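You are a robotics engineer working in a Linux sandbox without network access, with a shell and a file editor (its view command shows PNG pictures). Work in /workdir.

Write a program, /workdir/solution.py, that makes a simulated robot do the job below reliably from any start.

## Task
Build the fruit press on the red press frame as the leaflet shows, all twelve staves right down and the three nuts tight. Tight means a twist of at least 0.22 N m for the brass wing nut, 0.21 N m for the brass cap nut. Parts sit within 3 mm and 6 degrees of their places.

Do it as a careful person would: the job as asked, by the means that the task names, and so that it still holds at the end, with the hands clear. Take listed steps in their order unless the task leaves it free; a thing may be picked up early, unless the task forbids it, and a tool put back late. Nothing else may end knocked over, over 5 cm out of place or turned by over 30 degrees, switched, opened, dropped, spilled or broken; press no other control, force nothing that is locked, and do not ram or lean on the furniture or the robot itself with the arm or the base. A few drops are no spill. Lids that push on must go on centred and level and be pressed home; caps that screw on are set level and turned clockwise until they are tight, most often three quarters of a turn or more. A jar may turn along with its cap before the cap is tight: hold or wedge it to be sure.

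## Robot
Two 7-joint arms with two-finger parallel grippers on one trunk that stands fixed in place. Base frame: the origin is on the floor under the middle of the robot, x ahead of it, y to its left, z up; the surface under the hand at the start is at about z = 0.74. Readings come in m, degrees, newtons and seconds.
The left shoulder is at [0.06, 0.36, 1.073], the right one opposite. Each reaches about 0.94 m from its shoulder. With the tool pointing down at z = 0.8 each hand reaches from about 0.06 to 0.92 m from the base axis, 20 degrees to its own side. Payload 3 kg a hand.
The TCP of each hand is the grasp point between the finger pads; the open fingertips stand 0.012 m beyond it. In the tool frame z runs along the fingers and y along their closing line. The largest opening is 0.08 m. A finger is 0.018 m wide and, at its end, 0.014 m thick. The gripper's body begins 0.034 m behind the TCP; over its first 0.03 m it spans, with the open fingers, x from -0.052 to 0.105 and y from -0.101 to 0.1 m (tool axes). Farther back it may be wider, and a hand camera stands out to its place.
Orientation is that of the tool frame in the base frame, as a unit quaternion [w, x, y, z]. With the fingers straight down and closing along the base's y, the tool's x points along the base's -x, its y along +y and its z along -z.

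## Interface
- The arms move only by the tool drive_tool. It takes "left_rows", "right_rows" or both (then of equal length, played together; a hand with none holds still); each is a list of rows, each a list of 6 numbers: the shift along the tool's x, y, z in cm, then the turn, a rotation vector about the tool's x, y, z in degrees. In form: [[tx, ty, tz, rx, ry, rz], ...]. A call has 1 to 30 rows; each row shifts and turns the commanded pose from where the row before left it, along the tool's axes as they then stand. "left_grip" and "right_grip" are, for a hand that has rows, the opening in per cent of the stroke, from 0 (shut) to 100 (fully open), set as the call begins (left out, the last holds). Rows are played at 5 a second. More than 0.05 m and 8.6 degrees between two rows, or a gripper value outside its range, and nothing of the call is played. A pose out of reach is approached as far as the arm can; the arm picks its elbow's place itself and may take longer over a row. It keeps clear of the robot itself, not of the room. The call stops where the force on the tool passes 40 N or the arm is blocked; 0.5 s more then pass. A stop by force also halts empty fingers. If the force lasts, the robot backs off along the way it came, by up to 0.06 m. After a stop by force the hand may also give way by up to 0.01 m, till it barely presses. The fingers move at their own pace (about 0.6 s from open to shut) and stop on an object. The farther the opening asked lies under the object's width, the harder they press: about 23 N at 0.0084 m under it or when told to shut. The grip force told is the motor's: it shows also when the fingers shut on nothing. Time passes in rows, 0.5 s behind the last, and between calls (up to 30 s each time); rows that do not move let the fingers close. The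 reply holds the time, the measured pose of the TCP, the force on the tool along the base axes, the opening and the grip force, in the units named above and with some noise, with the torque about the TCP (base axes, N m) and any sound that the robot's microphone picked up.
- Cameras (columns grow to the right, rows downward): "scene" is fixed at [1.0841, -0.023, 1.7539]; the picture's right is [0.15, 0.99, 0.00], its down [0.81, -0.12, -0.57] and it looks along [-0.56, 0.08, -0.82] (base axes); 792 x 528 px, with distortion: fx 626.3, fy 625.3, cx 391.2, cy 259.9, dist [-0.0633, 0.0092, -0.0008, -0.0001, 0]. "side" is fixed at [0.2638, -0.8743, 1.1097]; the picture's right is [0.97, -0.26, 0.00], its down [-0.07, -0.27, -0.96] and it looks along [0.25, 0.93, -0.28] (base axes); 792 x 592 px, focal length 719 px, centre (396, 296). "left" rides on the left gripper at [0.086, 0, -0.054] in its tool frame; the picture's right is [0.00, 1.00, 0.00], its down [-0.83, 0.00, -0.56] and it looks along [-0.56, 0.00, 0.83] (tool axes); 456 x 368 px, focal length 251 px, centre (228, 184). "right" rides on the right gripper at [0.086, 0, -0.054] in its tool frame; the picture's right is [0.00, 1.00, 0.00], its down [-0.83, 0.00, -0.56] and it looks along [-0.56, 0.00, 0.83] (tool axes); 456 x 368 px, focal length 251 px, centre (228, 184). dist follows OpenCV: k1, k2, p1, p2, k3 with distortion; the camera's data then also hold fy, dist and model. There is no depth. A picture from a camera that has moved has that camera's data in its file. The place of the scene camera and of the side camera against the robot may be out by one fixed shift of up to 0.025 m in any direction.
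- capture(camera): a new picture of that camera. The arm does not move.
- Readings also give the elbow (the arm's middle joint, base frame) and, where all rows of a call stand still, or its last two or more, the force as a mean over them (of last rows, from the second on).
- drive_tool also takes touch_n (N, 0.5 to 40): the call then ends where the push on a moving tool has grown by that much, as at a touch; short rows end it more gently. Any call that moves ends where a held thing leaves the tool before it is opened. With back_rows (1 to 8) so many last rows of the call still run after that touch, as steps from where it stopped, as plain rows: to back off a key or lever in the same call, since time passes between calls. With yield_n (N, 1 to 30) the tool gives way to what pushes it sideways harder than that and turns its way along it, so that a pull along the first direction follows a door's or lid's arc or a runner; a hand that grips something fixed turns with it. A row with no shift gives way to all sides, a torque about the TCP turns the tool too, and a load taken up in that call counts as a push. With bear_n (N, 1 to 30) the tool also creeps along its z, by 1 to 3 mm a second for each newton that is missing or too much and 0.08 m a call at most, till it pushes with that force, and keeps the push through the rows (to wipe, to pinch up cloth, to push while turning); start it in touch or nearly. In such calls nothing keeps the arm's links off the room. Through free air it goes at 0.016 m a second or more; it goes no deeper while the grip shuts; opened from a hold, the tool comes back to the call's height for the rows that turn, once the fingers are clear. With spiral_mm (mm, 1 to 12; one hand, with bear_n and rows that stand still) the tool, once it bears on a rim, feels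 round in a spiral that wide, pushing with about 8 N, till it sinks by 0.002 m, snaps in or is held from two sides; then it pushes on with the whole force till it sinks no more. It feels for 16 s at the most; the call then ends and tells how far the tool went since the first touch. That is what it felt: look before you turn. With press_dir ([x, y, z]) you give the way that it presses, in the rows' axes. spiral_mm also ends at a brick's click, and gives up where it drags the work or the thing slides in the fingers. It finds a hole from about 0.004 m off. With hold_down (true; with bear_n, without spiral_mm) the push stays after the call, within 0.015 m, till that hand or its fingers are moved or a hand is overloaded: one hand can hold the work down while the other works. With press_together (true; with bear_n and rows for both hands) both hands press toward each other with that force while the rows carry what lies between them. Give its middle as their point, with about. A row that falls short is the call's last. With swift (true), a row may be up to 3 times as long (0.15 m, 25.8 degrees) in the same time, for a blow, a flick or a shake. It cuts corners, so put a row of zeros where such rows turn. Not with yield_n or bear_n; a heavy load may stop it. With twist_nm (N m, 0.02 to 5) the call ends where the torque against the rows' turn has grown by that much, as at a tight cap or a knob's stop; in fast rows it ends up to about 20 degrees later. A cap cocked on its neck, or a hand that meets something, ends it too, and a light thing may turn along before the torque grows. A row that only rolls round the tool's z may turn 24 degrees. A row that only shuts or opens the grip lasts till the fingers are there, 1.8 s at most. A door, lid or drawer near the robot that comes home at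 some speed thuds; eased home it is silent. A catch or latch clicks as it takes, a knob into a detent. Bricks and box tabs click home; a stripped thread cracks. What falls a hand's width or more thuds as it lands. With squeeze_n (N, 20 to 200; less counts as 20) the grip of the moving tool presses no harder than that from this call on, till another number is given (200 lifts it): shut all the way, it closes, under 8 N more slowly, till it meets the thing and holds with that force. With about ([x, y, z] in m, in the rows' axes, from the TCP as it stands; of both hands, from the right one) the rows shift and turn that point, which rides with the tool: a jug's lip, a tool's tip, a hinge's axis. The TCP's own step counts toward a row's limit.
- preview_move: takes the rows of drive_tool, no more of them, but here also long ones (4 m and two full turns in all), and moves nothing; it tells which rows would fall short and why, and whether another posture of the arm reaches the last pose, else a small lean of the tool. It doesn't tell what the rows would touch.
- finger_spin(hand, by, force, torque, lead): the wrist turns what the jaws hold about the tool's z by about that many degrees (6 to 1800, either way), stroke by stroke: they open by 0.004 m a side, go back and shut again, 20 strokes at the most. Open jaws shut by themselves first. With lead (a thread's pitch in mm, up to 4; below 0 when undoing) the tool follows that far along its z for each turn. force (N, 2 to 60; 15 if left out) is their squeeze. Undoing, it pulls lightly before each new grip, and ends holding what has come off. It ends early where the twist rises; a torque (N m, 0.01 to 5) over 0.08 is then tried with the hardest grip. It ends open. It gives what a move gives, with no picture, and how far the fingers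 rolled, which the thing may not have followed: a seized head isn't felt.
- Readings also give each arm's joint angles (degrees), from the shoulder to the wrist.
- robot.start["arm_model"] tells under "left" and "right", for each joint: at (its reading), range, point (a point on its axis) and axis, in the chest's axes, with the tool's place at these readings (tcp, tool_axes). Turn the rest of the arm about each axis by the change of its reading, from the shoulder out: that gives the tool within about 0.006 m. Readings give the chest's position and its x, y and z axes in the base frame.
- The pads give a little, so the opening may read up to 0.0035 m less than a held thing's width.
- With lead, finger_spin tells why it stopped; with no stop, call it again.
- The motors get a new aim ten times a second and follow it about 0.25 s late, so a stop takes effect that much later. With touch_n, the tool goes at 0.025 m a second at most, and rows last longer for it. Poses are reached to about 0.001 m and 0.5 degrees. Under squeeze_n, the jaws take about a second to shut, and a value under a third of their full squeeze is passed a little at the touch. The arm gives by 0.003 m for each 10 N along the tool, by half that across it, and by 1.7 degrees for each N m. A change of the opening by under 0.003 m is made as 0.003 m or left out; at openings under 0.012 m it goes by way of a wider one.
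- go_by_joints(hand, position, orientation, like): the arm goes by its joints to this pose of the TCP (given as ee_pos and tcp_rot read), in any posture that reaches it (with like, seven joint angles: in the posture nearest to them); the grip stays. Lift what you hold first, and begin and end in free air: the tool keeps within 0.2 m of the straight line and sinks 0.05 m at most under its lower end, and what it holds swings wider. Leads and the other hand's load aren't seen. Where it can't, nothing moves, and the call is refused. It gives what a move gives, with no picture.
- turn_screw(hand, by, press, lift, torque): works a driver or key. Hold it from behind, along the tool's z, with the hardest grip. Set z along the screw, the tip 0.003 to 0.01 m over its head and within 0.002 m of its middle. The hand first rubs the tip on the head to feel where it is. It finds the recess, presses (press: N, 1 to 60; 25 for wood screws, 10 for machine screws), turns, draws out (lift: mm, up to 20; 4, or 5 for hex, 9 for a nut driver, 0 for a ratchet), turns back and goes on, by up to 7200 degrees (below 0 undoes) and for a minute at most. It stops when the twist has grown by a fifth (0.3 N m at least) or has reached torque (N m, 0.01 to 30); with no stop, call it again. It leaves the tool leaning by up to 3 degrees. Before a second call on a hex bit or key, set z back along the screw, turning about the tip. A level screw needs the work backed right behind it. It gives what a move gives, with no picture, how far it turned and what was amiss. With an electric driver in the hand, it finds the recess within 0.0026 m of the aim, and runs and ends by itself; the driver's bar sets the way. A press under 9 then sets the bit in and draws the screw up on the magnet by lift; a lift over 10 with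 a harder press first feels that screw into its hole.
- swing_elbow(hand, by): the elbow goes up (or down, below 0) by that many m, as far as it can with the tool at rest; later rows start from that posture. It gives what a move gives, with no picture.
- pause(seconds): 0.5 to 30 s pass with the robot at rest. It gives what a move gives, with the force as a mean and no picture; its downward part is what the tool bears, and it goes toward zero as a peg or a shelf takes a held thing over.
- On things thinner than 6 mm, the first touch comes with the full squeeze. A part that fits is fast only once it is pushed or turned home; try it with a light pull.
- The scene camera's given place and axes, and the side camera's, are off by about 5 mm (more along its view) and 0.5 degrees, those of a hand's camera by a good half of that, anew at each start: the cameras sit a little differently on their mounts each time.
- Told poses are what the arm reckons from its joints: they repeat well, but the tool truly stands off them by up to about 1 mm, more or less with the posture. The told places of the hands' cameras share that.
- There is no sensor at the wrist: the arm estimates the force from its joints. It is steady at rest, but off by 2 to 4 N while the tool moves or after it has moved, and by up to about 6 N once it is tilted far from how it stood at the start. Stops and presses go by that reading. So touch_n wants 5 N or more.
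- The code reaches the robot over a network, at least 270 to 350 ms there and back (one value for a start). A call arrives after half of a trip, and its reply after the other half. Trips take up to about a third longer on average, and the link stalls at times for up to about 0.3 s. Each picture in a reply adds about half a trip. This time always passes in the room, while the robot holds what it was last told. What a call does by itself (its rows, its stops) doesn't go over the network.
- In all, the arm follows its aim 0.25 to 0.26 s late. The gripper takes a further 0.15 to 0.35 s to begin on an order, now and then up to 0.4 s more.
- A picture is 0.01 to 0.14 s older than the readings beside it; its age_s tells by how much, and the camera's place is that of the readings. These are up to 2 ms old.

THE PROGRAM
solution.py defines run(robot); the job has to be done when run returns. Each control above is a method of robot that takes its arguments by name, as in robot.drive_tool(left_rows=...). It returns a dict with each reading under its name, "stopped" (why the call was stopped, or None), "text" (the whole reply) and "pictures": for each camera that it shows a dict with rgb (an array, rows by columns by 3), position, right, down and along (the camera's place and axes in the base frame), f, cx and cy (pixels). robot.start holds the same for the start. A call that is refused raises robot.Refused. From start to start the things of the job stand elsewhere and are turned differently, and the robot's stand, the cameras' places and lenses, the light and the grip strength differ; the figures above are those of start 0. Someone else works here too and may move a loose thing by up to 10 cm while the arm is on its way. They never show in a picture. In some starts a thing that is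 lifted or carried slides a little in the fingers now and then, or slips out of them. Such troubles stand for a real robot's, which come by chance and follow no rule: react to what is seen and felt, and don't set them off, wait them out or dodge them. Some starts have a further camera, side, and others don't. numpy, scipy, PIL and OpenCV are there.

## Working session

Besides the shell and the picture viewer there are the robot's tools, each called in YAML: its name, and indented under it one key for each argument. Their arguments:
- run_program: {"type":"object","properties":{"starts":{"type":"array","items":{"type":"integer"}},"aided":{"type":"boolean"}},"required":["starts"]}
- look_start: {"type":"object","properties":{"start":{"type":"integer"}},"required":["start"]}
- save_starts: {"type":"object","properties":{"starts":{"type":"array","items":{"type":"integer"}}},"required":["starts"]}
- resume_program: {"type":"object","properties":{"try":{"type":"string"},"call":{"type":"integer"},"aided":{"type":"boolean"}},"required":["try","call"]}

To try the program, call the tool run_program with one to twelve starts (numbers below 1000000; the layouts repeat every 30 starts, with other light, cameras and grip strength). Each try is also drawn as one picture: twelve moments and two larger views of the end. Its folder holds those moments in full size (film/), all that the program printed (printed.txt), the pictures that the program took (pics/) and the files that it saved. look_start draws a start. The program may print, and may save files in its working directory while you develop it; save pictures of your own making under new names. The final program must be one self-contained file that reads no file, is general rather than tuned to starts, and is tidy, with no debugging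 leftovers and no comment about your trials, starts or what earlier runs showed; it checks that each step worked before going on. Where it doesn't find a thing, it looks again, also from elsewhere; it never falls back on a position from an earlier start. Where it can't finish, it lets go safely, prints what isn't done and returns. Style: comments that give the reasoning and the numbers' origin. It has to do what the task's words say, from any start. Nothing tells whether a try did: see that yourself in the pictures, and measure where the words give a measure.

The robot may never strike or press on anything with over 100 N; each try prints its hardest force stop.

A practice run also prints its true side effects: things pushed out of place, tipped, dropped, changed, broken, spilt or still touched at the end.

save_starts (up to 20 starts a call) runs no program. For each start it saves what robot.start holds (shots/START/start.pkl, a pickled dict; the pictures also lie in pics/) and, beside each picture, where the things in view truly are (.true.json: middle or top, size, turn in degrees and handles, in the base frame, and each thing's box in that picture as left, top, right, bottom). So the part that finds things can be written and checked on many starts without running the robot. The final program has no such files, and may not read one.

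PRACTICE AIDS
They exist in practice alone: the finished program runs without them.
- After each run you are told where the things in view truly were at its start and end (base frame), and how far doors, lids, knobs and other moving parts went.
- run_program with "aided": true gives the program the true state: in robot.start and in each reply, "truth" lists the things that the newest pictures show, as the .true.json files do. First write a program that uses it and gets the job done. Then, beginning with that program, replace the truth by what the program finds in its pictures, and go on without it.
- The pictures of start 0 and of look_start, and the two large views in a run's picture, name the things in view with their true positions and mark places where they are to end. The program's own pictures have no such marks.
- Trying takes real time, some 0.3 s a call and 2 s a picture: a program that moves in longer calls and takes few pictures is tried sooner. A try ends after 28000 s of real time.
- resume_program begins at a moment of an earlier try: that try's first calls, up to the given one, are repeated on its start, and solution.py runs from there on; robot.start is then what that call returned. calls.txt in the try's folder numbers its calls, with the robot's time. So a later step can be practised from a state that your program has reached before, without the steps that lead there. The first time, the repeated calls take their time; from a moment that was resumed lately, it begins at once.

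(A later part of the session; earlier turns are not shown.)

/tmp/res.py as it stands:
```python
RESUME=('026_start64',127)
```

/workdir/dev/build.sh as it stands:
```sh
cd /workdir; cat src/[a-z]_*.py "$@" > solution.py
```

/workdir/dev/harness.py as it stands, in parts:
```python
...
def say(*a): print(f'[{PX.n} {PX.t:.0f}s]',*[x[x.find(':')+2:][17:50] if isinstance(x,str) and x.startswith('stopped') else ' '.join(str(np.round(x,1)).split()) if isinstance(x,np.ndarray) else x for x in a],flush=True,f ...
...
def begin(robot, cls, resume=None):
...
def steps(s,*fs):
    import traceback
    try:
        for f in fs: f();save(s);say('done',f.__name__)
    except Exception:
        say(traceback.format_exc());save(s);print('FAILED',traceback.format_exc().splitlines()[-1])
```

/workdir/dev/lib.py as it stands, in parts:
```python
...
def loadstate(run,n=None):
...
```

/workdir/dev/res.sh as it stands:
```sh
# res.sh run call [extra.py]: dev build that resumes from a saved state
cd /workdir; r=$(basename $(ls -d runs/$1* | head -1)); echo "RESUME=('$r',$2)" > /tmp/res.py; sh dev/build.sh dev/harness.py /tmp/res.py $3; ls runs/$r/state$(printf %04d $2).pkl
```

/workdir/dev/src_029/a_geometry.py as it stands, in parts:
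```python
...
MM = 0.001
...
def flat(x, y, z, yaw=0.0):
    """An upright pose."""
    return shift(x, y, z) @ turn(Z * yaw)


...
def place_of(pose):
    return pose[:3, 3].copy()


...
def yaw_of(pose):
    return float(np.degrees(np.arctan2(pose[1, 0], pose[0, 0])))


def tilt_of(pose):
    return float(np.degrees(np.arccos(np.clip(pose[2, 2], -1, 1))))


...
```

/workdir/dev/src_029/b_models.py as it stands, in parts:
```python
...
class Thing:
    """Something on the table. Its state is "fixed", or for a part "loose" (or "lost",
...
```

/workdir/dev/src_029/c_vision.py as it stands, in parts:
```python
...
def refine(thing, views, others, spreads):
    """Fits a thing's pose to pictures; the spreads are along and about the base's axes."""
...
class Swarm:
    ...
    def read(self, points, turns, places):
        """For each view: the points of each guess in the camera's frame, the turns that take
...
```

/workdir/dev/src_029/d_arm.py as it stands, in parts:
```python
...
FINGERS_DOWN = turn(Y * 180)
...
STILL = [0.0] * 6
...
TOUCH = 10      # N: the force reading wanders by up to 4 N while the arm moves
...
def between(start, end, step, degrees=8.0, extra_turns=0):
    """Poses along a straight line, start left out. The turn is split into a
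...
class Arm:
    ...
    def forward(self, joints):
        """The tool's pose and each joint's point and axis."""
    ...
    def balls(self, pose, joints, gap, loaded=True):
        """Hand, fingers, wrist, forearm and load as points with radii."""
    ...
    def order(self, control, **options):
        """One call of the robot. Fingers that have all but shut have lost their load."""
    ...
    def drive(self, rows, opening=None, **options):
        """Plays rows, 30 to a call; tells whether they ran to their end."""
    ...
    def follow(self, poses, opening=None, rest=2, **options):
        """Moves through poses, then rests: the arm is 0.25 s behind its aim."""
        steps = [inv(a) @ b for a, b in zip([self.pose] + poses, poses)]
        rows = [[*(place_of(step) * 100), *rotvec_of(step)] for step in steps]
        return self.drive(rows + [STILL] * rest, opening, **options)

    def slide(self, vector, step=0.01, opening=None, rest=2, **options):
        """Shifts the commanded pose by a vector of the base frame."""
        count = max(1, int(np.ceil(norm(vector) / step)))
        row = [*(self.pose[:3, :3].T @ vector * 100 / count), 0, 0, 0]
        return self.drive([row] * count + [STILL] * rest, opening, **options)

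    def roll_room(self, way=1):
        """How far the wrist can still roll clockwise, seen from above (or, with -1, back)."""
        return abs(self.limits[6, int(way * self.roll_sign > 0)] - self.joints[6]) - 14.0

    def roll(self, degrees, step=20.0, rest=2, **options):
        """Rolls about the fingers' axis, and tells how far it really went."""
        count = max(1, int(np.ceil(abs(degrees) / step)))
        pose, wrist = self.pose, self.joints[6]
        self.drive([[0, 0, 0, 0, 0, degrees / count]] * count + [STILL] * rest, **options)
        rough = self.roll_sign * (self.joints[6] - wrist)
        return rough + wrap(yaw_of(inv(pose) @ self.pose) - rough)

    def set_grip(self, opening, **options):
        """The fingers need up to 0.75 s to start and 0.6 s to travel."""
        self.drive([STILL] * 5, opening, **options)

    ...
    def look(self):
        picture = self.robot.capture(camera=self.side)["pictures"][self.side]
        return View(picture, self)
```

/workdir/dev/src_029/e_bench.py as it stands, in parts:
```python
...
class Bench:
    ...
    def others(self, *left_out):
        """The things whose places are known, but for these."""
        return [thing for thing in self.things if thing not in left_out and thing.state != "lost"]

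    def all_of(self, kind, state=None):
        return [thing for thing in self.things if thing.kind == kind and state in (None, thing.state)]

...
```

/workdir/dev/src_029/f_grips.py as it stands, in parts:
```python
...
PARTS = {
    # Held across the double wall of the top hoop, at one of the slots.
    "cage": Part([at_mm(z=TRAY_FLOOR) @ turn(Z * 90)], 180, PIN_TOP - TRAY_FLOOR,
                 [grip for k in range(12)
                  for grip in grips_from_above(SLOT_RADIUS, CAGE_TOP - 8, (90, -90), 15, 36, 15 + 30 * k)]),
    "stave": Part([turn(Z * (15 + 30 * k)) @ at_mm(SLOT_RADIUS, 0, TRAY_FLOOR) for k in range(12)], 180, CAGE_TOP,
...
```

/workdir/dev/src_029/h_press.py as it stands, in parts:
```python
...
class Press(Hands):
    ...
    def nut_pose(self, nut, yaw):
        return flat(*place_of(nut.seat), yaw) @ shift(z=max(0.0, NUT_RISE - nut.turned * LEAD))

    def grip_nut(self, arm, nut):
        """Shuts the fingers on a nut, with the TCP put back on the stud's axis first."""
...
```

```bash
cd /workdir; cat dev/x23.py dev/x24.py | cut -c1-220; for r in 023 024; do echo "== $r"; wc -l runs/${r}*/say.txt; cut -c1-200 runs/${r}*/say.txt | head -50; done
```

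```text
def run(robot):
    s=begin(robot,Press); arm=s.active; nut=s.all_of('cap nut')[0]; nut.state='started'
    G=PARTS['cap nut'].grips[0].pose
    def gf(): return arm.reply['right_grasp_force']
    def yaw_now():
        v=arm.look(); best=None
        for y in (-12,0,12):
            t=Thing('cap nut',s.nut_pose(nut,yaw_of(nut.pose)+y)); p,f=refine(t,[v],s.others(nut),(2,2,0.7,0.1,0.1,10),(3,2,1.5,1.2))
            if best is None or f.match>best[1].match: best=(p,f)
        return yaw_of(best[0]),best[1].match
    def measure(tag):
        t0=arm.torque[2]; arm.set_grip(0.04); t1=arm.torque[2]
        arm.roll(-arm.roll_room(-1),24.0)
        y,m=yaw_now(); say('YAW',tag,f'{y%36:.1f} m{m:.2f} T before/after opening {t0:.2f} {t1:.2f} q7 {arm.joints[6]:.0f}')
    def steps_(n,d,tag,base=None,**o):
        T=[]
        for k in range(n):
            if base is None: arm.drive([[0,0,0,0,0,d]]+[STILL]*2,**o)
            else:
                st=inv(base)@turn(Z*d)@base
                arm.drive([[*(place_of(st)*100),*rotvec_of(st)]]+[STILL]*2,**o)
            nut.turned=min(nut.turned+d,2220); T.append(arm.torque[2])
        say(tag,f'mean {np.mean(T):.3f} sd {np.std(T):.2f} late {np.mean(T[3:]):.3f} gap {arm.gap} gf {gf()} F',arm.force,' '.join(f'{t:.2f}' for t in T),arm.stopped)
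    def off(step):
        arm.drive([[*(place_of(step)*100),*rotvec_of(step)]]+[STILL]*3); say('  off',mmdeg(step),'gap',arm.gap,gf(),arm.force,' '.join(f'{t:.2f}' for t in arm.torque),arm.stopped)
    def go():
        measure('start')
        s.grip_nut(arm,nut)
        steps_(20,5,'free')
        for k in range(8):
            steps_(4,5,'seat'); y,m=yaw_now(); say('   in hand',nut.turned,f'abs {y%36:.1f} rel {(y-yaw_of(arm.pose@FINGERS_DOWN))%36:.1f} m{m:.2f}')
        measure('seated')
        s.grip_nut(arm,nut); steps_(20,4,'plain')
        for k in range(6):
            arm.drive([[0,0,0,0,0,8]]); a=arm.torque[2]; arm.read(PX.pause(seconds=0.5)); b=arm.torque[2]; arm.read(PX.pause(seconds=2)); say('decay',a,b,arm.torque[2])
        measure('plain'); save(s)
        s.grip_nut(arm,nut); arm.roll(arm.roll_room(),24.0); measure('fast')
        for tag,step in (('shift x 3',at_mm(3)),('shift x 5.5',at_mm(5.5)),('push y 3',at_mm(y=3)),('tilt x 1.5',turn(X*1.5)),('tilt x 3',turn(X*3))):
            s.grip_nut(arm,nut); off(step); steps_(18,4,tag,step); measure(tag)
        for x in (11.5,13):
            arm.follow(between(arm.pose,s.nut_pose(nut,yaw_of(arm.pose@FINGERS_DOWN))@G@at_mm(x),0.005)); arm.set_grip(0.0); say('edge',x,arm.gap,gf())
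            for k in range(3): off(at_mm(-(x-5.5)/3))
            steps_(18,4,f'edge {x}',at_mm(5.5)); measure(f'edge {x}')
    steps(s,go)

def run(robot):
    s=begin(robot,Press); arm=s.active; nut=s.all_of('cap nut')[0]; nut.state='started'
    G=PARTS['cap nut'].grips[0].pose
    def gf(): return arm.reply['right_grasp_force']
    P=[]
    def yaw_now():
        v=arm.look(); best=None
        for y in (-12,0,12):
            t=Thing('cap nut',s.nut_pose(nut,yaw_of(nut.pose)+y)); p,f=refine(t,[v],s.others(nut),(2,2,0.7,0.1,0.1,10),(3,2,1.5,1.2))
            if best is None or f.match>best[1].match: best=(p,f)
        return yaw_of(best[0]),best[1].match
    def measure(tag):
        t0=arm.torque[2]; arm.set_grip(0.05); t1=arm.torque[2]
        if not P:
            arm.roll(-arm.roll_room(-1),24.0); P.append((flat(*place_of(nut.seat),yaw_of(arm.pose@FINGERS_DOWN))@G,arm.joints[6]))
        arm.roll(arm.roll_sign*(P[0][1]-arm.joints[6]),24.0); arm.follow(between(arm.pose,P[0][0],0.005))
        y,m=yaw_now(); say('YAW',tag,f'{y%36:.1f} m{m:.2f} T before/after opening {t0:.2f} {t1:.2f} q7 {arm.joints[6]:.0f}')
    def steps_(n,d,tag,base=None,rest=2,**o):
        T=[]
        for k in range(n):
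            st=turn(Z*d) if base is None else inv(base)@turn(Z*d)@base
            arm.drive([[*(place_of(st)*100),*rotvec_of(st)] if base is not None else [0,0,0,0,0,d]]+[STILL]*rest,**o)
            nut.turned=min(nut.turned+abs(d),2220); T.append(arm.torque[2])
        say(tag,f'mean {np.mean(T):.3f} sd {np.std(T):.2f} gap {arm.gap} gf {gf()} F',arm.force,' '.join(f'{t:.2f}' for t in T),arm.stopped)
    def off(step):
        arm.drive([[*(place_of(step)*100),*rotvec_of(step)]]+[STILL]*3); say('  off',mmdeg(step),'gap',arm.gap,gf(),arm.force,' '.join(f'{t:.2f}' for t in arm.torque),arm.stopped)
    def go():
        measure('start'); steps_(40,4,'empty',rest=0); measure('start')
        s.grip_nut(arm,nut); steps_(35,4,'free',rest=0); measure('free')
        s.grip_nut(arm,nut); steps_(16,4,'seat',rest=0); measure('seated')
        for k in range(3): s.grip_nut(arm,nut); steps_(25,4,'plain',rest=0); measure('plain')
        for k in range(2): s.grip_nut(arm,nut); arm.drive([[0,0,0,0,0,1.0]]*150); measure('slow 30s')
        for k in range(2): s.grip_nut(arm,nut); arm.roll(arm.roll_room(),24.0); measure('fast')
        for k in range(2):
            s.grip_nut(arm,nut); arm.drive([[0,0,0,0,0,8.0]]*35); measure('medium')
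        for x in (11.5,11.5,13):
            arm.follow(between(arm.pose,s.nut_pose(nut,yaw_of(arm.pose@FINGERS_DOWN))@G@at_mm(x),0.005)); arm.set_grip(0.0)
            off(at_mm(-(x-5.5))); steps_(8,4,f'edge {x}',at_mm(5.5),rest=0); measure(f'edge {x}')
        for k in range(8):
            arm.roll(200,24.0); s.grip_nut(arm,nut); steps_(12,-2,'undo',rest=0); measure('undo')
    steps(s,go)
== 023
56 runs/023_start100/say.txt
[599 1467s] YAW start 28.1 m0.59 T before/after opening -0.24 -0.19 q7 -194
[621 1501s] free mean -0.129 sd 0.07 late -0.126 gap 0.0268 gf 23.9 F [ 0.7 -3.7 2.9] -0.22 -0.10 -0.10 -0.12 -0.06 -0.15 -0.20 -0.02 0.01 -0.13 -0.22 -0.01 -0.13 -0.05 -0.22 -0.09 -0.17 -0.15 -0.21 -
[625 1507s] seat mean -0.100 sd 0.03 late -0.110 gap 0.0268 gf 24.4 F [-3.3 -3.2 1.1] -0.06 -0.08 -0.15 -0.11 None
[626 1507s]    in hand 2117.820104057055 abs 31.2 rel 24.8 m0.58
[630 1513s] seat mean -0.108 sd 0.04 late -0.140 gap 0.0268 gf 24.3 F [ 0.8 -3.7 2. ] -0.14 -0.10 -0.05 -0.14 None
[631 1513s]    in hand 2137.820104057055 abs 31.1 rel 8.5 m0.60
[635 1520s] seat mean -0.143 sd 0.02 late -0.170 gap 0.0268 gf 23.6 F [-0.9 -2.9 4.1] -0.11 -0.14 -0.15 -0.17 None
[636 1520s]    in hand 2157.820104057055 abs 14.8 rel 12.3 m0.77
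[640 1526s] seat mean 0.045 sd 0.10 late 0.060 gap 0.0268 gf 24.0 F [-2.2 -0.9 1.9] -0.12 0.10 0.14 0.06 None
[641 1526s]    in hand 2177.820104057055 abs 29.8 rel 11.1 m0.56
[645 1532s] seat mean 0.065 sd 0.10 late 0.000 gap 0.0268 gf 24.3 F [-0.6 1.6 -0.3] -0.06 0.11 0.21 0.00 None
[646 1532s]    in hand 2197.820104057055 abs 2.4 rel 3.8 m0.77
[650 1539s] seat mean 0.005 sd 0.06 late -0.090 gap 0.0268 gf 24.3 F [2.7 0.1 1.3] 0.00 0.05 0.06 -0.09 None
[651 1539s]    in hand 2217.820104057055 abs 4.3 rel 25.7 m0.71
[655 1545s] seat mean 0.050 sd 0.10 late 0.050 gap 0.0268 gf 24.0 F [ 1.7 -5.8 1.3] 0.18 0.06 -0.09 0.05 None
[656 1545s]    in hand 2220 abs 32.5 rel 1.7 m0.62
[660 1552s] seat mean -0.015 sd 0.08 late -0.020 gap 0.0268 gf 24.0 F [ 0.8 -3. 2.5] 0.11 -0.12 -0.03 -0.02 None
[661 1552s]    in hand 2220 abs 12.0 rel 1.1 m0.54
[664 1558s] YAW seated 0.8 m0.59 T before/after opening -0.02 -0.13 q7 -194
[686 1591s] plain mean -0.010 sd 0.07 late -0.005 gap 0.0268 gf 24.2 F [-0.9 -2.9 1.7] -0.05 -0.04 -0.02 0.05 0.02 0.07 -0.02 -0.01 0.05 -0.12 -0.05 -0.09 -0.01 -0.11 0.00 0.14 0.12 -0.02 -0.14 0.03 N
[689 1596s] decay 0.18 0.11 0.06
[692 1602s] decay -0.03 -0.07 -0.09
[695 1607s] decay 0.13 0.04 0.06
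[698 1612s] decay 0.04 0.01 -0.05
[701 1617s] decay 0.06 0.02 -0.04
[704 1622s] decay 0.11 0.09 0.02
[707 1628s] YAW plain 34.8 m0.62 T before/after opening 0.02 -0.10 q7 -194
[713 1642s] YAW fast 33.2 m0.65 T before/after opening -0.07 -0.14 q7 -193
[716 1648s]   off [3. 0. 0. 0. 0. 0.] gap 0.0268 23.9 [-10.3 -8.3 2.6] -0.05 0.11 -0.16 None
[734 1674s] shift x 3 mean -0.022 sd 0.07 late -0.008 gap 0.0268 gf 23.8 F [-1.3 0. 4.2] -0.13 -0.14 -0.01 0.09 0.06 0.02 -0.16 0.05 -0.03 -0.07 0.00 -0.01 -0.05 0.07 -0.06 -0.10 0.00 0.07 None
[737 1679s] YAW shift x 3 32.5 m0.62 T before/after opening 0.07 -0.19 q7 -195
[740 1685s]   off [5.5 0. 0. 0. 0. 0. ] gap 0.0268 23.7 [-13.1 -15. 4.3] 0.26 0.26 -0.10 None
[758 1711s] shift x 5.5 mean -0.011 sd 0.07 late -0.002 gap 0.0268 gf 24.9 F [ 0.4 -2. 0.4] 0.02 -0.18 0.00 0.00 0.02 0.18 -0.09 -0.05 0.05 -0.05 -0.08 0.06 -0.01 -0.05 -0.01 -0.01 0.01 0.00 None
[761 1716s] YAW shift x 5.5 32.1 m0.52 T before/after opening 0.00 -0.23 q7 -195
[764 1722s]   off [0. 3. 0. 0. 0. 0.] gap 0.0268 23.5 [-6.1 0.4 1.9] 0.42 0.28 -0.30 None
[782 1748s] push y 3 mean 0.042 sd 0.07 late 0.049 gap 0.0268 gf 23.8 F [-2.4 7.5 2.1] 0.00 -0.03 0.05 -0.05 0.08 0.11 0.01 0.07 0.02 0.06 0.00 0.05 -0.03 0.17 0.20 0.05 0.06 -0.06 None
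[785 1753s] YAW push y 3 30.2 m0.61 T before/after opening -0.06 -0.30 q7 -194
[788 1758s]   off [0. 0. 0. 1.5 0. 0. ] gap 0.0268 24.1 [-2. -0.4 1.5] -0.01 -0.29 -0.06 None
[806 1785s] tilt x 1.5 mean 0.002 sd 0.07 late 0.014 gap 0.0268 gf 23.8 F [ 1.5 -1.1 -0.5] -0.16 0.01 -0.02 -0.08 -0.01 -0.08 0.05 0.05 -0.04 0.00 -0.03 0.05 -0.04 0.06 0.07 0.15 0.02 0.04 None
[809 1789s] YAW tilt x 1.5 28.9 m0.59 T before/after opening 0.04 -0.17 q7 -195
[812 1795s]   off [0. 0. 0. 3. 0. 0.] gap 0.0268 24.1 [-1.8 1.4 1.9] -0.24 -0.28 -0.18 None
[830 1821s] tilt x 3 mean 0.014 sd 0.08 late 0.010 gap 0.0268 gf 24.0 F [ 2. -2.9 2.8] 0.07 -0.02 0.06 -0.06 0.09 0.12 -0.04 -0.16 -0.07 0.09 -0.10 0.02 0.03 0.06 0.03 -0.06 0.16 0.04 None
[833 1826s] YAW tilt x 3 27.5 m0.63 T before/after opening 0.04 -0.21 q7 -194
[835 1830s] edge 11.5 0.026 24.4
[836 1832s]   off [-2. 0. 0. 0. 0. 0.] gap 0.026 24.0 [-0.9 6.7 -0.4] -0.05 -0.15 -0.13 None
[837 1834s]   off [-2. 0. 0. 0. 0. 0.] gap 0.026 24.2 [ 3.7 9.9 -0.3] 0.01 -0.07 -0.16 None
[838 1835s]   off [-2. 0. 0. 0. 0. 0.] gap 0.0257 23.9 [ 8.3 15.3 -0.2] 0.00 -0.12 -0.17 None
[856 1862s] edge 11.5 mean 0.014 sd 0.10 late 0.013 gap 0.0268 gf 24.1 F [ 2.1 -0.6 1. ] 0.03 -0.02 0.06 -0.03 -0.13 0.06 -0.02 0.02 0.21 0.17 0.04 -0.05 -0.09 0.04 0.08 -0.09 -0.15 0.13 None
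[859 1866s] YAW edge 11.5 22.9 m0.58 T before/after opening 0.13 -0.19 q7 -194
[861 1871s] edge 13 0.0252 24.1
== 024
45 runs/024_start100/say.txt
[601 1470s] YAW start 28.3 m0.55 T before/after opening -0.24 -0.19 q7 -194
[641 1514s] empty mean -0.132 sd 0.08 gap 0.0499 gf 0.1 F [0.3 1.7 3.3] -0.12 -0.20 -0.01 -0.11 -0.05 0.02 -0.14 -0.16 -0.10 -0.10 -0.08 -0.11 -0.05 -0.19 -0.19 0.02 -0.12 -0.18 -0.17 -0.11 -0.26 -0.2
[645 1520s] YAW start 29.5 m0.56 T before/after opening -0.09 -0.09 q7 -194
[682 1561s] free mean -0.166 sd 0.08 gap 0.0268 gf 24.2 F [-4.9 -2.7 -0.2] -0.05 -0.16 -0.30 -0.21 -0.08 -0.11 -0.13 -0.21 -0.15 -0.16 -0.32 -0.27 -0.39 -0.06 -0.15 -0.25 -0.10 -0.16 -0.22 -0.15 -0.11
[686 1567s] YAW free 31.1 m0.73 T before/after opening -0.22 -0.23 q7 -193
[704 1589s] seat mean -0.079 sd 0.09 gap 0.0268 gf 23.5 F [-0.4 1.3 -0.7] -0.18 -0.17 -0.08 -0.21 -0.26 -0.13 0.04 0.04 -0.02 -0.15 0.02 -0.02 -0.03 -0.03 -0.10 0.01 None
[708 1594s] YAW seated 1.8 m0.69 T before/after opening 0.01 -0.24 q7 -193
[735 1625s] plain mean 0.012 sd 0.10 gap 0.0268 gf 24.2 F [-2. -1.1 0.1] -0.04 -0.05 0.05 0.05 -0.08 -0.08 0.20 0.14 0.01 0.07 0.07 0.07 0.10 -0.13 -0.10 -0.06 0.05 0.03 -0.05 -0.06 0.22 -0.02 -0.16 -
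[739 1632s] YAW plain 34.8 m0.57 T before/after opening 0.09 -0.14 q7 -193
[766 1662s] plain mean 0.020 sd 0.09 gap 0.0268 gf 23.7 F [-4.2 -4.4 2.1] 0.02 0.09 0.07 0.10 -0.12 -0.17 0.00 0.11 -0.03 -0.12 -0.07 0.03 0.05 0.00 0.16 -0.02 0.18 0.08 0.03 -0.09 -0.03 0.09 0.06 0.0
[770 1669s] YAW plain 34.8 m0.59 T before/after opening 0.05 -0.18 q7 -193
[797 1700s] plain mean -0.005 sd 0.09 gap 0.0268 gf 24.4 F [-1.4 -3.3 2.1] -0.01 -0.09 0.00 0.17 0.02 0.01 0.01 -0.04 0.07 0.09 -0.27 0.09 0.06 0.08 -0.11 -0.03 0.06 0.03 0.02 -0.16 -0.13 0.05 0.07 -0
[801 1706s] YAW plain 32.6 m0.64 T before/after opening -0.04 -0.21 q7 -193
[812 1751s] YAW slow 30s 29.2 m0.56 T before/after opening 0.02 -0.23 q7 -193
[823 1797s] YAW slow 30s 22.8 m0.56 T before/after opening 0.04 -0.23 q7 -193
[830 1812s] YAW fast 26.3 m0.64 T before/after opening 0.01 -0.07 q7 -193
[837 1828s] YAW fast 21.5 m0.57 T before/after opening -0.08 -0.28 q7 -193
[845 1849s] YAW medium 18.9 m0.57 T before/after opening -0.02 -0.24 q7 -193
[853 1870s] YAW medium 19.8 m0.61 T before/after opening 0.00 -0.20 q7 -192
[856 1876s]   off [-6. 0. 0. 0. 0. 0.] gap 0.0263 24.0 [12.5 13.3 0. ] 0.12 -0.13 -0.14 None
[864 1885s] edge 11.5 mean -0.006 sd 0.13 gap 0.0268 gf 24.1 F [-0.5 -0.1 -1.3] 0.05 -0.16 -0.07 -0.21 0.10 0.21 0.10 -0.07 None
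[868 1890s] YAW edge 11.5 34.3 m0.55 T before/after opening -0.07 -0.20 q7 -193
[871 1896s]   off [-6. 0. 0. 0. 0. 0.] gap 0.0263 24.4 [ 9. 13.3 -1.5] 0.24 -0.04 -0.04 None
[879 1905s] edge 11.5 mean -0.023 sd 0.10 gap 0.0268 gf 23.9 F [-3.2 0.1 0.6] -0.10 -0.03 -0.14 -0.07 -0.09 0.16 0.09 0.00 None
[883 1911s] YAW edge 11.5 28.2 m0.55 T before/after opening 0.00 -0.15 q7 -193
[886 1917s]   off [-7.5 0. 0. 0. 0. 0. ] gap 0.0255 24.1 [19. 16.6 0.1] 0.37 -0.01 -0.26 None
[894 1926s] edge 13 mean -0.045 sd 0.08 gap 0.0268 gf 24.3 F [4.5 1.7 0.6] 0.00 -0.14 0.13 -0.16 -0.08 -0.04 -0.01 -0.06 None
[898 1931s] YAW edge 13 25.7 m0.71 T before/after opening -0.06 -0.22 q7 -193
[913 1951s] undo mean -0.407 sd 0.04 gap 0.0268 gf 23.8 F [ 0.2 -0.6 0.6] -0.38 -0.41 -0.41 -0.33 -0.36 -0.39 -0.43 -0.50 -0.46 -0.39 -0.41 -0.41 None
[917 1958s] YAW undo 27.8 m0.57 T before/after opening -0.41 -0.11 q7 -192
[932 1978s] undo mean -0.393 sd 0.08 gap 0.0268 gf 24.3 F [1.4 1.3 0.2] -0.49 -0.41 -0.23 -0.38 -0.27 -0.35 -0.34 -0.40 -0.51 -0.43 -0.41 -0.50 None
[936 1984s] YAW undo 29.6 m0.61 T before/after opening -0.50 -0.20 q7 -193
[951 2005s] undo mean -0.372 sd 0.09 gap 0.0268 gf 24.2 F [-0.2 1.3 0.9] -0.29 -0.34 -0.56 -0.54 -0.41 -0.33 -0.25 -0.30 -0.39 -0.32 -0.39 -0.35 None
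[955 2011s] YAW undo 31.5 m0.67 T before/after opening -0.35 -0.12 q7 -193
[970 2031s] undo mean -0.371 sd 0.10 gap 0.0268 gf 23.9 F [ 0.9 -0.2 -0.5] -0.26 -0.31 -0.41 -0.54 -0.60 -0.34 -0.32 -0.29 -0.27 -0.28 -0.40 -0.43 None
[974 2038s] YAW undo 30.9 m0.61 T before/after opening -0.43 -0.21 q7 -192
[989 2058s] undo mean -0.355 sd 0.07 gap 0.0268 gf 24.6 F [0.9 0. 2.9] -0.31 -0.38 -0.37 -0.48 -0.41 -0.46 -0.38 -0.36 -0.28 -0.24 -0.26 -0.33 None
[993 2064s] YAW undo 33.0 m0.58 T before/after opening -0.33 -0.17 q7 -193
[1008 2084s] undo mean -0.313 sd 0.06 gap 0.0268 gf 23.9 F [-0.4 0.6 0.5] -0.38 -0.28 -0.37 -0.32 -0.31 -0.28 -0.27 -0.35 -0.18 -0.32 -0.26 -0.43 None
[1012 2091s] YAW undo 34.3 m0.59 T before/after opening -0.43 -0.20 q7 -192
[1027 2111s] undo mean -0.393 sd 0.09 gap 0.0268 gf 24.0 F [ 0.3 2.9 -0.8] -0.42 -0.24 -0.27 -0.36 -0.43 -0.53 -0.49 -0.50 -0.46 -0.33 -0.32 -0.36 None
[1031 2117s] YAW undo 0.4 m0.69 T before/after opening -0.36 -0.22 q7 -192
[1046 2137s] undo mean -0.317 sd 0.07 gap 0.0268 gf 24.2 F [-0.5 -0.5 -1. ] -0.23 -0.27 -0.23 -0.29 -0.42 -0.41 -0.40 -0.42 -0.31 -0.27 -0.22 -0.33 None
[1050 2144s] YAW undo 35.9 m0.61 T before/after opening -0.33 -0.11 q7 -193
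[1050 2144s] done go
```

```bash
cd /workdir; for n in 35 36 41; do echo $n $(ls runs/029_start$n/state* | tail -5 | xargs -n1 basename) $(grep "started cap" runs/029_start$n/say.txt | cut -c1-14); done; cat > dev/x25.py <<'E'

def run(robot):
    s=begin(robot,Press); arm=s.active; nut=s.all_of('cap nut')[0]; nut.state='started'
    G=PARTS['cap nut'].grips[0].pose
    def gf(): return arm.reply[arm.side+'_grasp_force']
    P=[]
    def yaw_now():
        v=arm.look(); best=None
        for y in (-12,0,12):
            t=Thing('cap nut',s.nut_pose(nut,yaw_of(nut.pose)+y)); refine(t,[v],s.others(nut),(2,2,0.7,0.1,0.1,10))
            if best is None or t.edges>best.edges: best=t
        return yaw_of(best.pose),best.edges
    def measure(tag):
        t0=arm.torque[2]; arm.set_grip(0.05); t1=arm.torque[2]
        if not P:
            arm.roll(-arm.roll_room(-1),24.0); P.append((flat(*place_of(nut.seat),yaw_of(arm.pose@FINGERS_DOWN))@G,arm.joints[6]))
        arm.roll(arm.roll_sign*(P[0][1]-arm.joints[6]),24.0); arm.follow(between(arm.pose,P[0][0],0.005))
        y,m=yaw_now(); say('YAW',tag,f'{y%36:.1f} m{m:.2f} T before/after opening {t0:.2f} {t1:.2f} q7 {arm.joints[6]:.0f}')
    def steps_(n,d,tag,rest=0,**o):
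        T=[]
        for k in range(n):
            arm.drive([[0,0,0,0,0,d]]+[STILL]*rest,**o)
            nut.turned=min(nut.turned+abs(d),2220); T.append(arm.torque[2])
        say(tag,f'mean {np.mean(T):.3f} sd {np.std(T):.2f} gap {arm.gap} gf {gf()} F',arm.force,(place_of(arm.pose)-place_of(P[0][0]))/MM,' '.join(f'{t:.2f}' for t in T),arm.stopped)
    def top(gap,force):
        arm.slide(0.02*Z); arm.set_grip(gap); arm.slide(-0.008*Z,0.002,touch_n=TOUCH); arm.drive([STILL]*6,bear_n=force)
        say('top',gap,arm.gap,arm.force,(place_of(arm.pose)-place_of(P[0][0]))/MM)
        steps_(14,4,f'top {gap} {force}'); t0=arm.torque[2]; arm.slide(0.012*Z,0.003); say('off',t0,arm.torque[2],arm.force); measure('top')
    def go():
        measure('start'); s.grip_nut(arm,nut); arm.roll(100); nut.turned+=100
        steps_(40,5,'free+seat'); measure('seated')
        s.grip_nut(arm,nut); steps_(20,4,'plain'); measure('plain')
        top(0.020,30); top(0.0,30); top(0.023,30)
        for k in range(2):
            s.grip_nut(arm,nut); arm.order('finger_spin',hand=arm.side,by=60,force=60,torque=0.4); say('spin',arm.reply['text'][-420:].replace('\n',' | ')); measure('spin')
        s.grip_nut(arm,nut); arm.set_grip(0.0,squeeze_n=200); steps_(14,4,'sq200'); measure('sq200')
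    steps(s,go)
E
```

```text
35 state0551.pkl state0600.pkl state0615.pkl state0671.pkl state0838.pkl [633 1420s] st
36 state0620.pkl state0667.pkl state0684.pkl state0739.pkl state0980.pkl [701 1609s] st
41 state0655.pkl state0703.pkl state0718.pkl state0774.pkl state0950.pkl [736 1671s] st
```

```bash
cd /workdir; sh dev/res.sh 029_start35 671 dev/x25.py; sed -n '669,673p' runs/029_start35/calls.txt | cut -c1-150; sed -n '670,672p' runs/029_start35/log.txt | cut -c1-150
```

```text
runs/029_start35/state0671.pkl
669 1510.9 s drive_tool
670 1513.1 s drive_tool
671 1517.2 s drive_tool
672 1518.2 s drive_tool
673 1520.4 s drive_tool
670 1513.1 drive_tool {'right_grip': 0.0, 'right_rows': 5} [0.5514, -0.0505, 1.0389] gap 0.027 F [1.5, 4.1, 1.4] T [-0.1, -0.03, -0.04] None | []
671 1517.2 drive_tool {'twist_nm': 0.6, 'right_rows': 16} [0.5502, -0.0502, 1.0381] gap 0.027 F [-2.2, 4.8, 0.3] T [-0.1, -0.16, -0.06] None | []
672 1518.2 drive_tool {'right_rows': 1} [0.5503, -0.0501, 1.0381] gap 0.027 F [-1.9, 2.3, 0.6] T [0.01, -0.21, -0.1] None | []
```

resume_program:
  try: "029_start35"
  call: 671

```text
start 35: the program ran to its end; ended at 1770 s after 182 calls; force stops 0; side effects: none; picture: runs/030_start35/film.png
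truly, at the start (base frame, m): black hoop cage middle [0.725, 0.327, 0.784], turned 40.0 degrees; beech stave middle [0.41, 0.165, 0.804], turned -90.0 degrees; beech stave middle [0.456, 0.165, 0.804], turned -90.0 degrees; beech stave middle [0.502, 0.165, 0.804], turned -90.0 degrees; beech stave middle [0.548, 0.165, 0.804], turned -90.0 degrees; beech stave middle [0.594, 0.165, 0.804], turned -90.0 degrees; beech stave middle [0.64, 0.165, 0.804], turned -90.0 degrees; beech stave middle [0.41, -0.265, 0.804], turned -90.0 degrees; beech stave middle [0.456, -0.265, 0.804], turned -90.0 degrees; beech stave middle [0.502, -0.265, 0.804], turned -90.0 degrees; beech stave middle [0.548, -0.265, 0.804], turned -90.0 degrees; beech stave middle [0.594, -0.265, 0.804], turned -90.0 degrees; beech stave middle [0.64, -0.265, 0.804], turned -90.0 degrees; press head middle [0.665, -0.459, 0.812], turned 82.0 degrees; steel collar middle [0.434, 0.099, 0.744], turned -22.0 degrees; steel collar middle [0.394, -0.193, 0.744], turned -78.0 degrees
truly, at the end (base frame, m): black hoop cage middle [0.55, -0.05, 0.829], turned -90.0 degrees; beech stave middle [0.486, -0.033, 0.845], turned -105.0 degrees; beech stave middle [0.504, -0.003, 0.845], turned 45.0 degrees; beech stave middle [0.533, 0.014, 0.845], turned -165.0 degrees; beech stave middle [0.567, 0.014, 0.845], turned -15.0 degrees; beech stave middle [0.597, -0.003, 0.845], turned 135.0 degrees; beech stave middle [0.614, -0.033, 0.845], turned -75.0 degrees; beech stave middle [0.486, -0.067, 0.845], turned -75.0 degrees; beech stave middle [0.503, -0.096, 0.845], turned -45.0 degrees; beech stave middle [0.533, -0.113, 0.845], turned 165.0 degrees; beech stave middle [0.567, -0.114, 0.845], turned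 -165.0 degrees; beech stave middle [0.596, -0.097, 0.845], turned 45.0 degrees; beech stave middle [0.613, -0.067, 0.845], turned -105.0 degrees; press head middle [0.551, -0.051, 0.954], turned 90.0 degrees; steel collar middle [0.55, 0.075, 0.944], turned -53.0 degrees; steel collar middle [0.55, -0.176, 0.944], turned -66.0 degrees
```

```bash
cd /workdir; cut -c1-520 runs/030_start35/say.txt; grep -n "stave\|nut" runs/030_start35/printed.txt | head -5; ls runs/030_start35 | grep -v "^view\|^state"
```

```text
[676 1526s] YAW start 18.1 m0.60 T before/after opening -0.06 -0.15 q7 -193
[719 1574s] free+seat mean 0.042 sd 0.09 gap 0.0267 gf 24.2 F [-1. -1.3 0.8] [-0.6 -0.6 1.5] -0.09 -0.11 -0.07 -0.03 -0.11 -0.04 -0.19 -0.06 -0.09 -0.06 -0.04 0.01 0.04 0.04 0.21 0.13 -0.01 0.10 0.11 0.08 0.01 0.05 0.04 0.03 0.00 0.15 0.10 0.10 0.21 0.07 0.04 0.08 0.20 0.09 0.05 0.12 0.16 0.15 0.15 0.06 None
[723 1582s] YAW seated 32.4 m0.51 T before/after opening 0.06 -0.18 q7 -192
[745 1607s] plain mean 0.115 sd 0.05 gap 0.027 gf 24.0 F [0. 0.8 2.6] [-0.4 -0.2 0.1] 0.14 0.01 0.15 0.24 0.10 0.08 0.04 0.10 0.17 0.07 0.12 0.05 0.12 0.15 0.15 0.11 0.14 0.15 0.09 0.11 None
[749 1613s] YAW plain 29.3 m0.52 T before/after opening 0.11 -0.06 q7 -193
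[753 1622s] top 0.02 0.0207 [-6. -3.8 30. ] [-0. 0.9 16.2]
[767 1636s] top 0.02 30 mean 0.039 sd 0.07 gap 0.0225 gf 6.7 F [ 2.2 -3. 28.2] [ 2.5 -0.2 15.7] -0.04 0.07 0.11 0.06 0.11 0.00 0.02 -0.02 -0.05 0.15 0.09 0.01 0.09 -0.06 None
[768 1638s] off -0.06 -0.09 [ 1.7 -0.8 5.9]
[772 1645s] YAW top 29.4 m0.50 T before/after opening -0.09 0.01 q7 -193
[776 1653s] top 0.0 0.0 [-4.9 -4.6 30. ] [-0.5 -0.3 17.9]
[790 1668s] top 0.0 30 mean 0.062 sd 0.04 gap 0.0 gf 19.0 F [ -4.1 -15.7 28. ] [ 1.9 -4.7 18. ] 0.09 0.06 0.02 0.03 0.02 0.15 0.09 0.01 0.06 0.07 0.08 0.10 0.08 0.01 None
[791 1670s] off 0.01 -0.1 [ 2. -5.1 4.5]
[795 1676s] YAW top 16.7 m0.53 T before/after opening -0.10 -0.09 q7 -193
[799 1684s] top 0.023 0.024 [-5.7 -3.6 30.2] [-0.1 0.8 15.3]
[813 1700s] top 0.023 30 mean 0.116 sd 0.11 gap 0.027 gf 18.0 F [1. 0.1 4.2] [0.1 0.1 1.9] -0.19 -0.06 0.14 0.16 0.17 0.20 0.15 0.13 0.22 0.19 0.06 0.10 0.20 0.15 None
[814 1702s] off 0.15 -0.21 [ -0.6 1.4 -12.4]
[818 1708s] YAW top 27.9 m0.56 T before/after opening -0.21 -0.21 q7 -193
[821 1720s] spin .001, 0.995, -0.103, -0.003] | right_force: [-0.7, 0.1, -0.5] | right_mean force: [-0.27, 0.9, 0.74] | right_ft_torque: [-0.05, 0.03, -0.11] | right_finger_gap: 0.042 | right_grasp_force: 0.0 | right_joint angles: [9.8, 8.0, 23.2, 114.2, -3.3, 58.6, -133.7] | right_elbow: [0.172, -0.308, 1.3751] | chest position: [-0.0003, 0.0001, 1.0732] | chest axes: [[1.0, 0.0, 0.0], [0.0, 1.0, 0.0], [0.0, 0.0, 1.0]] | fingers rolled: 60.0 | strokes: 1
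[825 1726s] YAW spin 17.0 m0.52 T before/after opening -0.11 -0.12 q7 -193
[828 1737s] spin  [0.0, 0.994, -0.106, 0.003] | right_force: [-0.2, 1.8, 1.2] | right_mean force: [0.0, 1.04, 1.62] | right_ft_torque: [-0.13, 0.06, -0.1] | right_finger_gap: 0.0417 | right_grasp_force: 0.0 | right_joint angles: [9.8, 7.9, 23.3, 114.4, -3.9, 58.2, -133.0] | right_elbow: [0.1711, -0.3078, 1.3759] | chest position: [-0.0003, 0.0001, 1.0732] | chest axes: [[1.0, 0.0, 0.0], [0.0, 1.0, 0.0], [0.0, 0.0, 1.0]] | fingers rolled: 60.0 | strokes: 1
[832 1743s] YAW spin 25.2 m0.51 T before/after opening -0.10 -0.11 q7 -193
[849 1764s] sq200 mean 0.099 sd 0.07 gap 0.027 gf 24.0 F [1. 0.9 0.2] [ 0.6 0. -0.1] 0.20 0.06 -0.03 0.14 0.15 0.17 0.03 0.05 0.05 0.14 0.03 0.07 0.13 0.19 None
[853 1769s] YAW sq200 21.4 m0.57 T before/after opening 0.19 -0.10 q7 -193
[853 1769s] done go
calls.txt
film
film.png
log.txt
pics
printed.txt
say.txt
solution.py
```

```bash
cd /workdir; export OMP_NUM_THREADS=1; grep -B1 "fell short" runs/026*/say.txt runs/029*/say.txt | cut -c1-200; cat > /tmp/t.py <<'E'
exec(open('/workdir/dev/lib.py').read())
for run in ['029_start48']+[os.path.basename(os.path.dirname(f)) for f in glob.glob('/workdir/runs/026*/say.txt') if 'fell short' in open(f).read()]:
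  for l in open(f'/workdir/runs/{run}/say.txt'):
    if 'fell short' in l:
        n=int(l[1:].split()[0]);s=loadstate(run,n);a=s.active
        P,r=a.balls(a.pose,a.joints,.054,False)
        print(run,n,a.side,place_of(a.pose),a.joints,'lean',round(180-tilt_of(a.pose)),'other',s.arms[a is s.arms[0]].joints)
        for t in s.all_of('pedestal'):
            d=np.hypot(*(P-place_of(t.pose))[:,:2].T)-r;k=d.argmin();print('   ',round(d[k]*1000),P[k],r[k])
        d=np.hypot(*P[:,:2].T)-r;k=d.argmin();print('    middle',round(d[k]*1000),P[k],r[k]); print('   ',a.forward(a.joints)[1][[3,5]])
        print(a.reply['text'][:300])
E
python /tmp/t.py
```

```text
runs/026_start31/say.txt-[222 555s] grasp [-0.3 0.2 0.3] gap 0.01 of 0.0100 [-1.3 2.1 -0.4] 27.9
runs/026_start31/say.txt:[224 562s] TROUBLE the right hand fell short of its goal
--
runs/026_start52/say.txt-[613 1446s] pick handle right 0.78/0.81 rough False slant False lean 0 yaw 89 -> 45 tilt 0 -> 0 
runs/026_start52/say.txt:[616 1460s] TROUBLE the right hand fell short of its goal
--
runs/029_start48/say.txt-[540 1305s] pick wing nut left 0.26/0.55 rough False slant False lean 48 yaw -92 -> -45 tilt 90 -> 22 
runs/029_start48/say.txt:[541 1315s] TROUBLE the left hand fell short of its goal
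029_start48 541 left [ 0.182 -0.13   1.025] [ 79.3   1.5   1.5 122.5 -15.5  67.7  34.3] lean 18 other [-30.6 -24.6  -0.7 132.4  -0.3  72.2 -31.3]
    11 [0.075 0.271 1.387] 0.08
    127 [ 0.092 -0.238  1.116] 0.0
    middle 96 [ 0.123 -0.089  1.238] 0.056
    [[ 0.075  0.271  1.387]
 [ 0.133 -0.089  1.24 ]]
time: 1314.9
left_ee_pos: [0.1823, -0.1296, 1.025]
left_tcp_rot: [0.046, 0.447, 0.881, 0.149]
left_force: [1.4, -0.9, 2.5]
left_ft_torque: [-0.21, 0.15, -0.08]
left_finger_gap: 0.054
left_grasp_force: 0.2
left_joint angles: [79.3, 1.5, 1.5, 122.5, -15.5, 67.7, 34.3]
left_elbow: [0.0751, 0.2708, 1.38
026_start31 224 right [ 0.59  -0.197  1.013] [ 17.6   4.8  -0.5 121.6  -0.1  53.6  62.3] lean 0 other [-143.1   45.9  127.8  129.6  -34.5   83.9   -1.1]
    584 [ 0.358 -0.205  1.281] 0.055
    29 [ 0.164 -0.328  1.381] 0.08
    middle 286 [ 0.164 -0.328  1.381] 0.08
    [[ 0.164 -0.328  1.381]
 [ 0.506 -0.223  1.219]]
time: 561.6
left_ee_pos: [0.4224, 0.581, 1.1494]
left_tcp_rot: [0.001, 0.002, 1.0, -0.002]
left_force: [1.0, -1.3, 1.4]
left_mean force: [1.05, -1.21, 1.37]
left_ft_torque: [0.1, 0.17, 0.03]
left_finger_gap: 0.0799
left_grasp_force: 0.0
left_joint angles: [-142.9, 46.0, 127.6, 129.6, -34.7, 84.0, -1
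026_start52 616 right [0.3   0.192 0.933] [132.2  55.7 -78.4 110.7  59.8  69.  -57.6] lean 0 other [-63.9 -28.9  27.  133.   13.7  73.6 -43.6]
    143 [0.186 0.209 1.14 ] 0.054
    202 [-0.062 -0.105  1.237] 0.08
    middle -23 [0.046 0.016 1.197] 0.07200000000000001
    [[-0.062 -0.105  1.237]
 [ 0.223  0.147  1.14 ]]
time: 1460.3
left_ee_pos: [0.4154, 0.5807, 1.1464]
left_tcp_rot: [0.003, -0.003, 1.0, -0.004]
left_force: [2.4, -1.4, 0.3]
left_ft_torque: [0.16, 0.43, 0.16]
left_finger_gap: 0.0398
left_grasp_force: 0.1
left_joint angles: [-63.9, -28.8, 27.0, 133.0, 13.7, 73.6, -43.6]
left_elbow: [0.0551, 0.265, 1.
```

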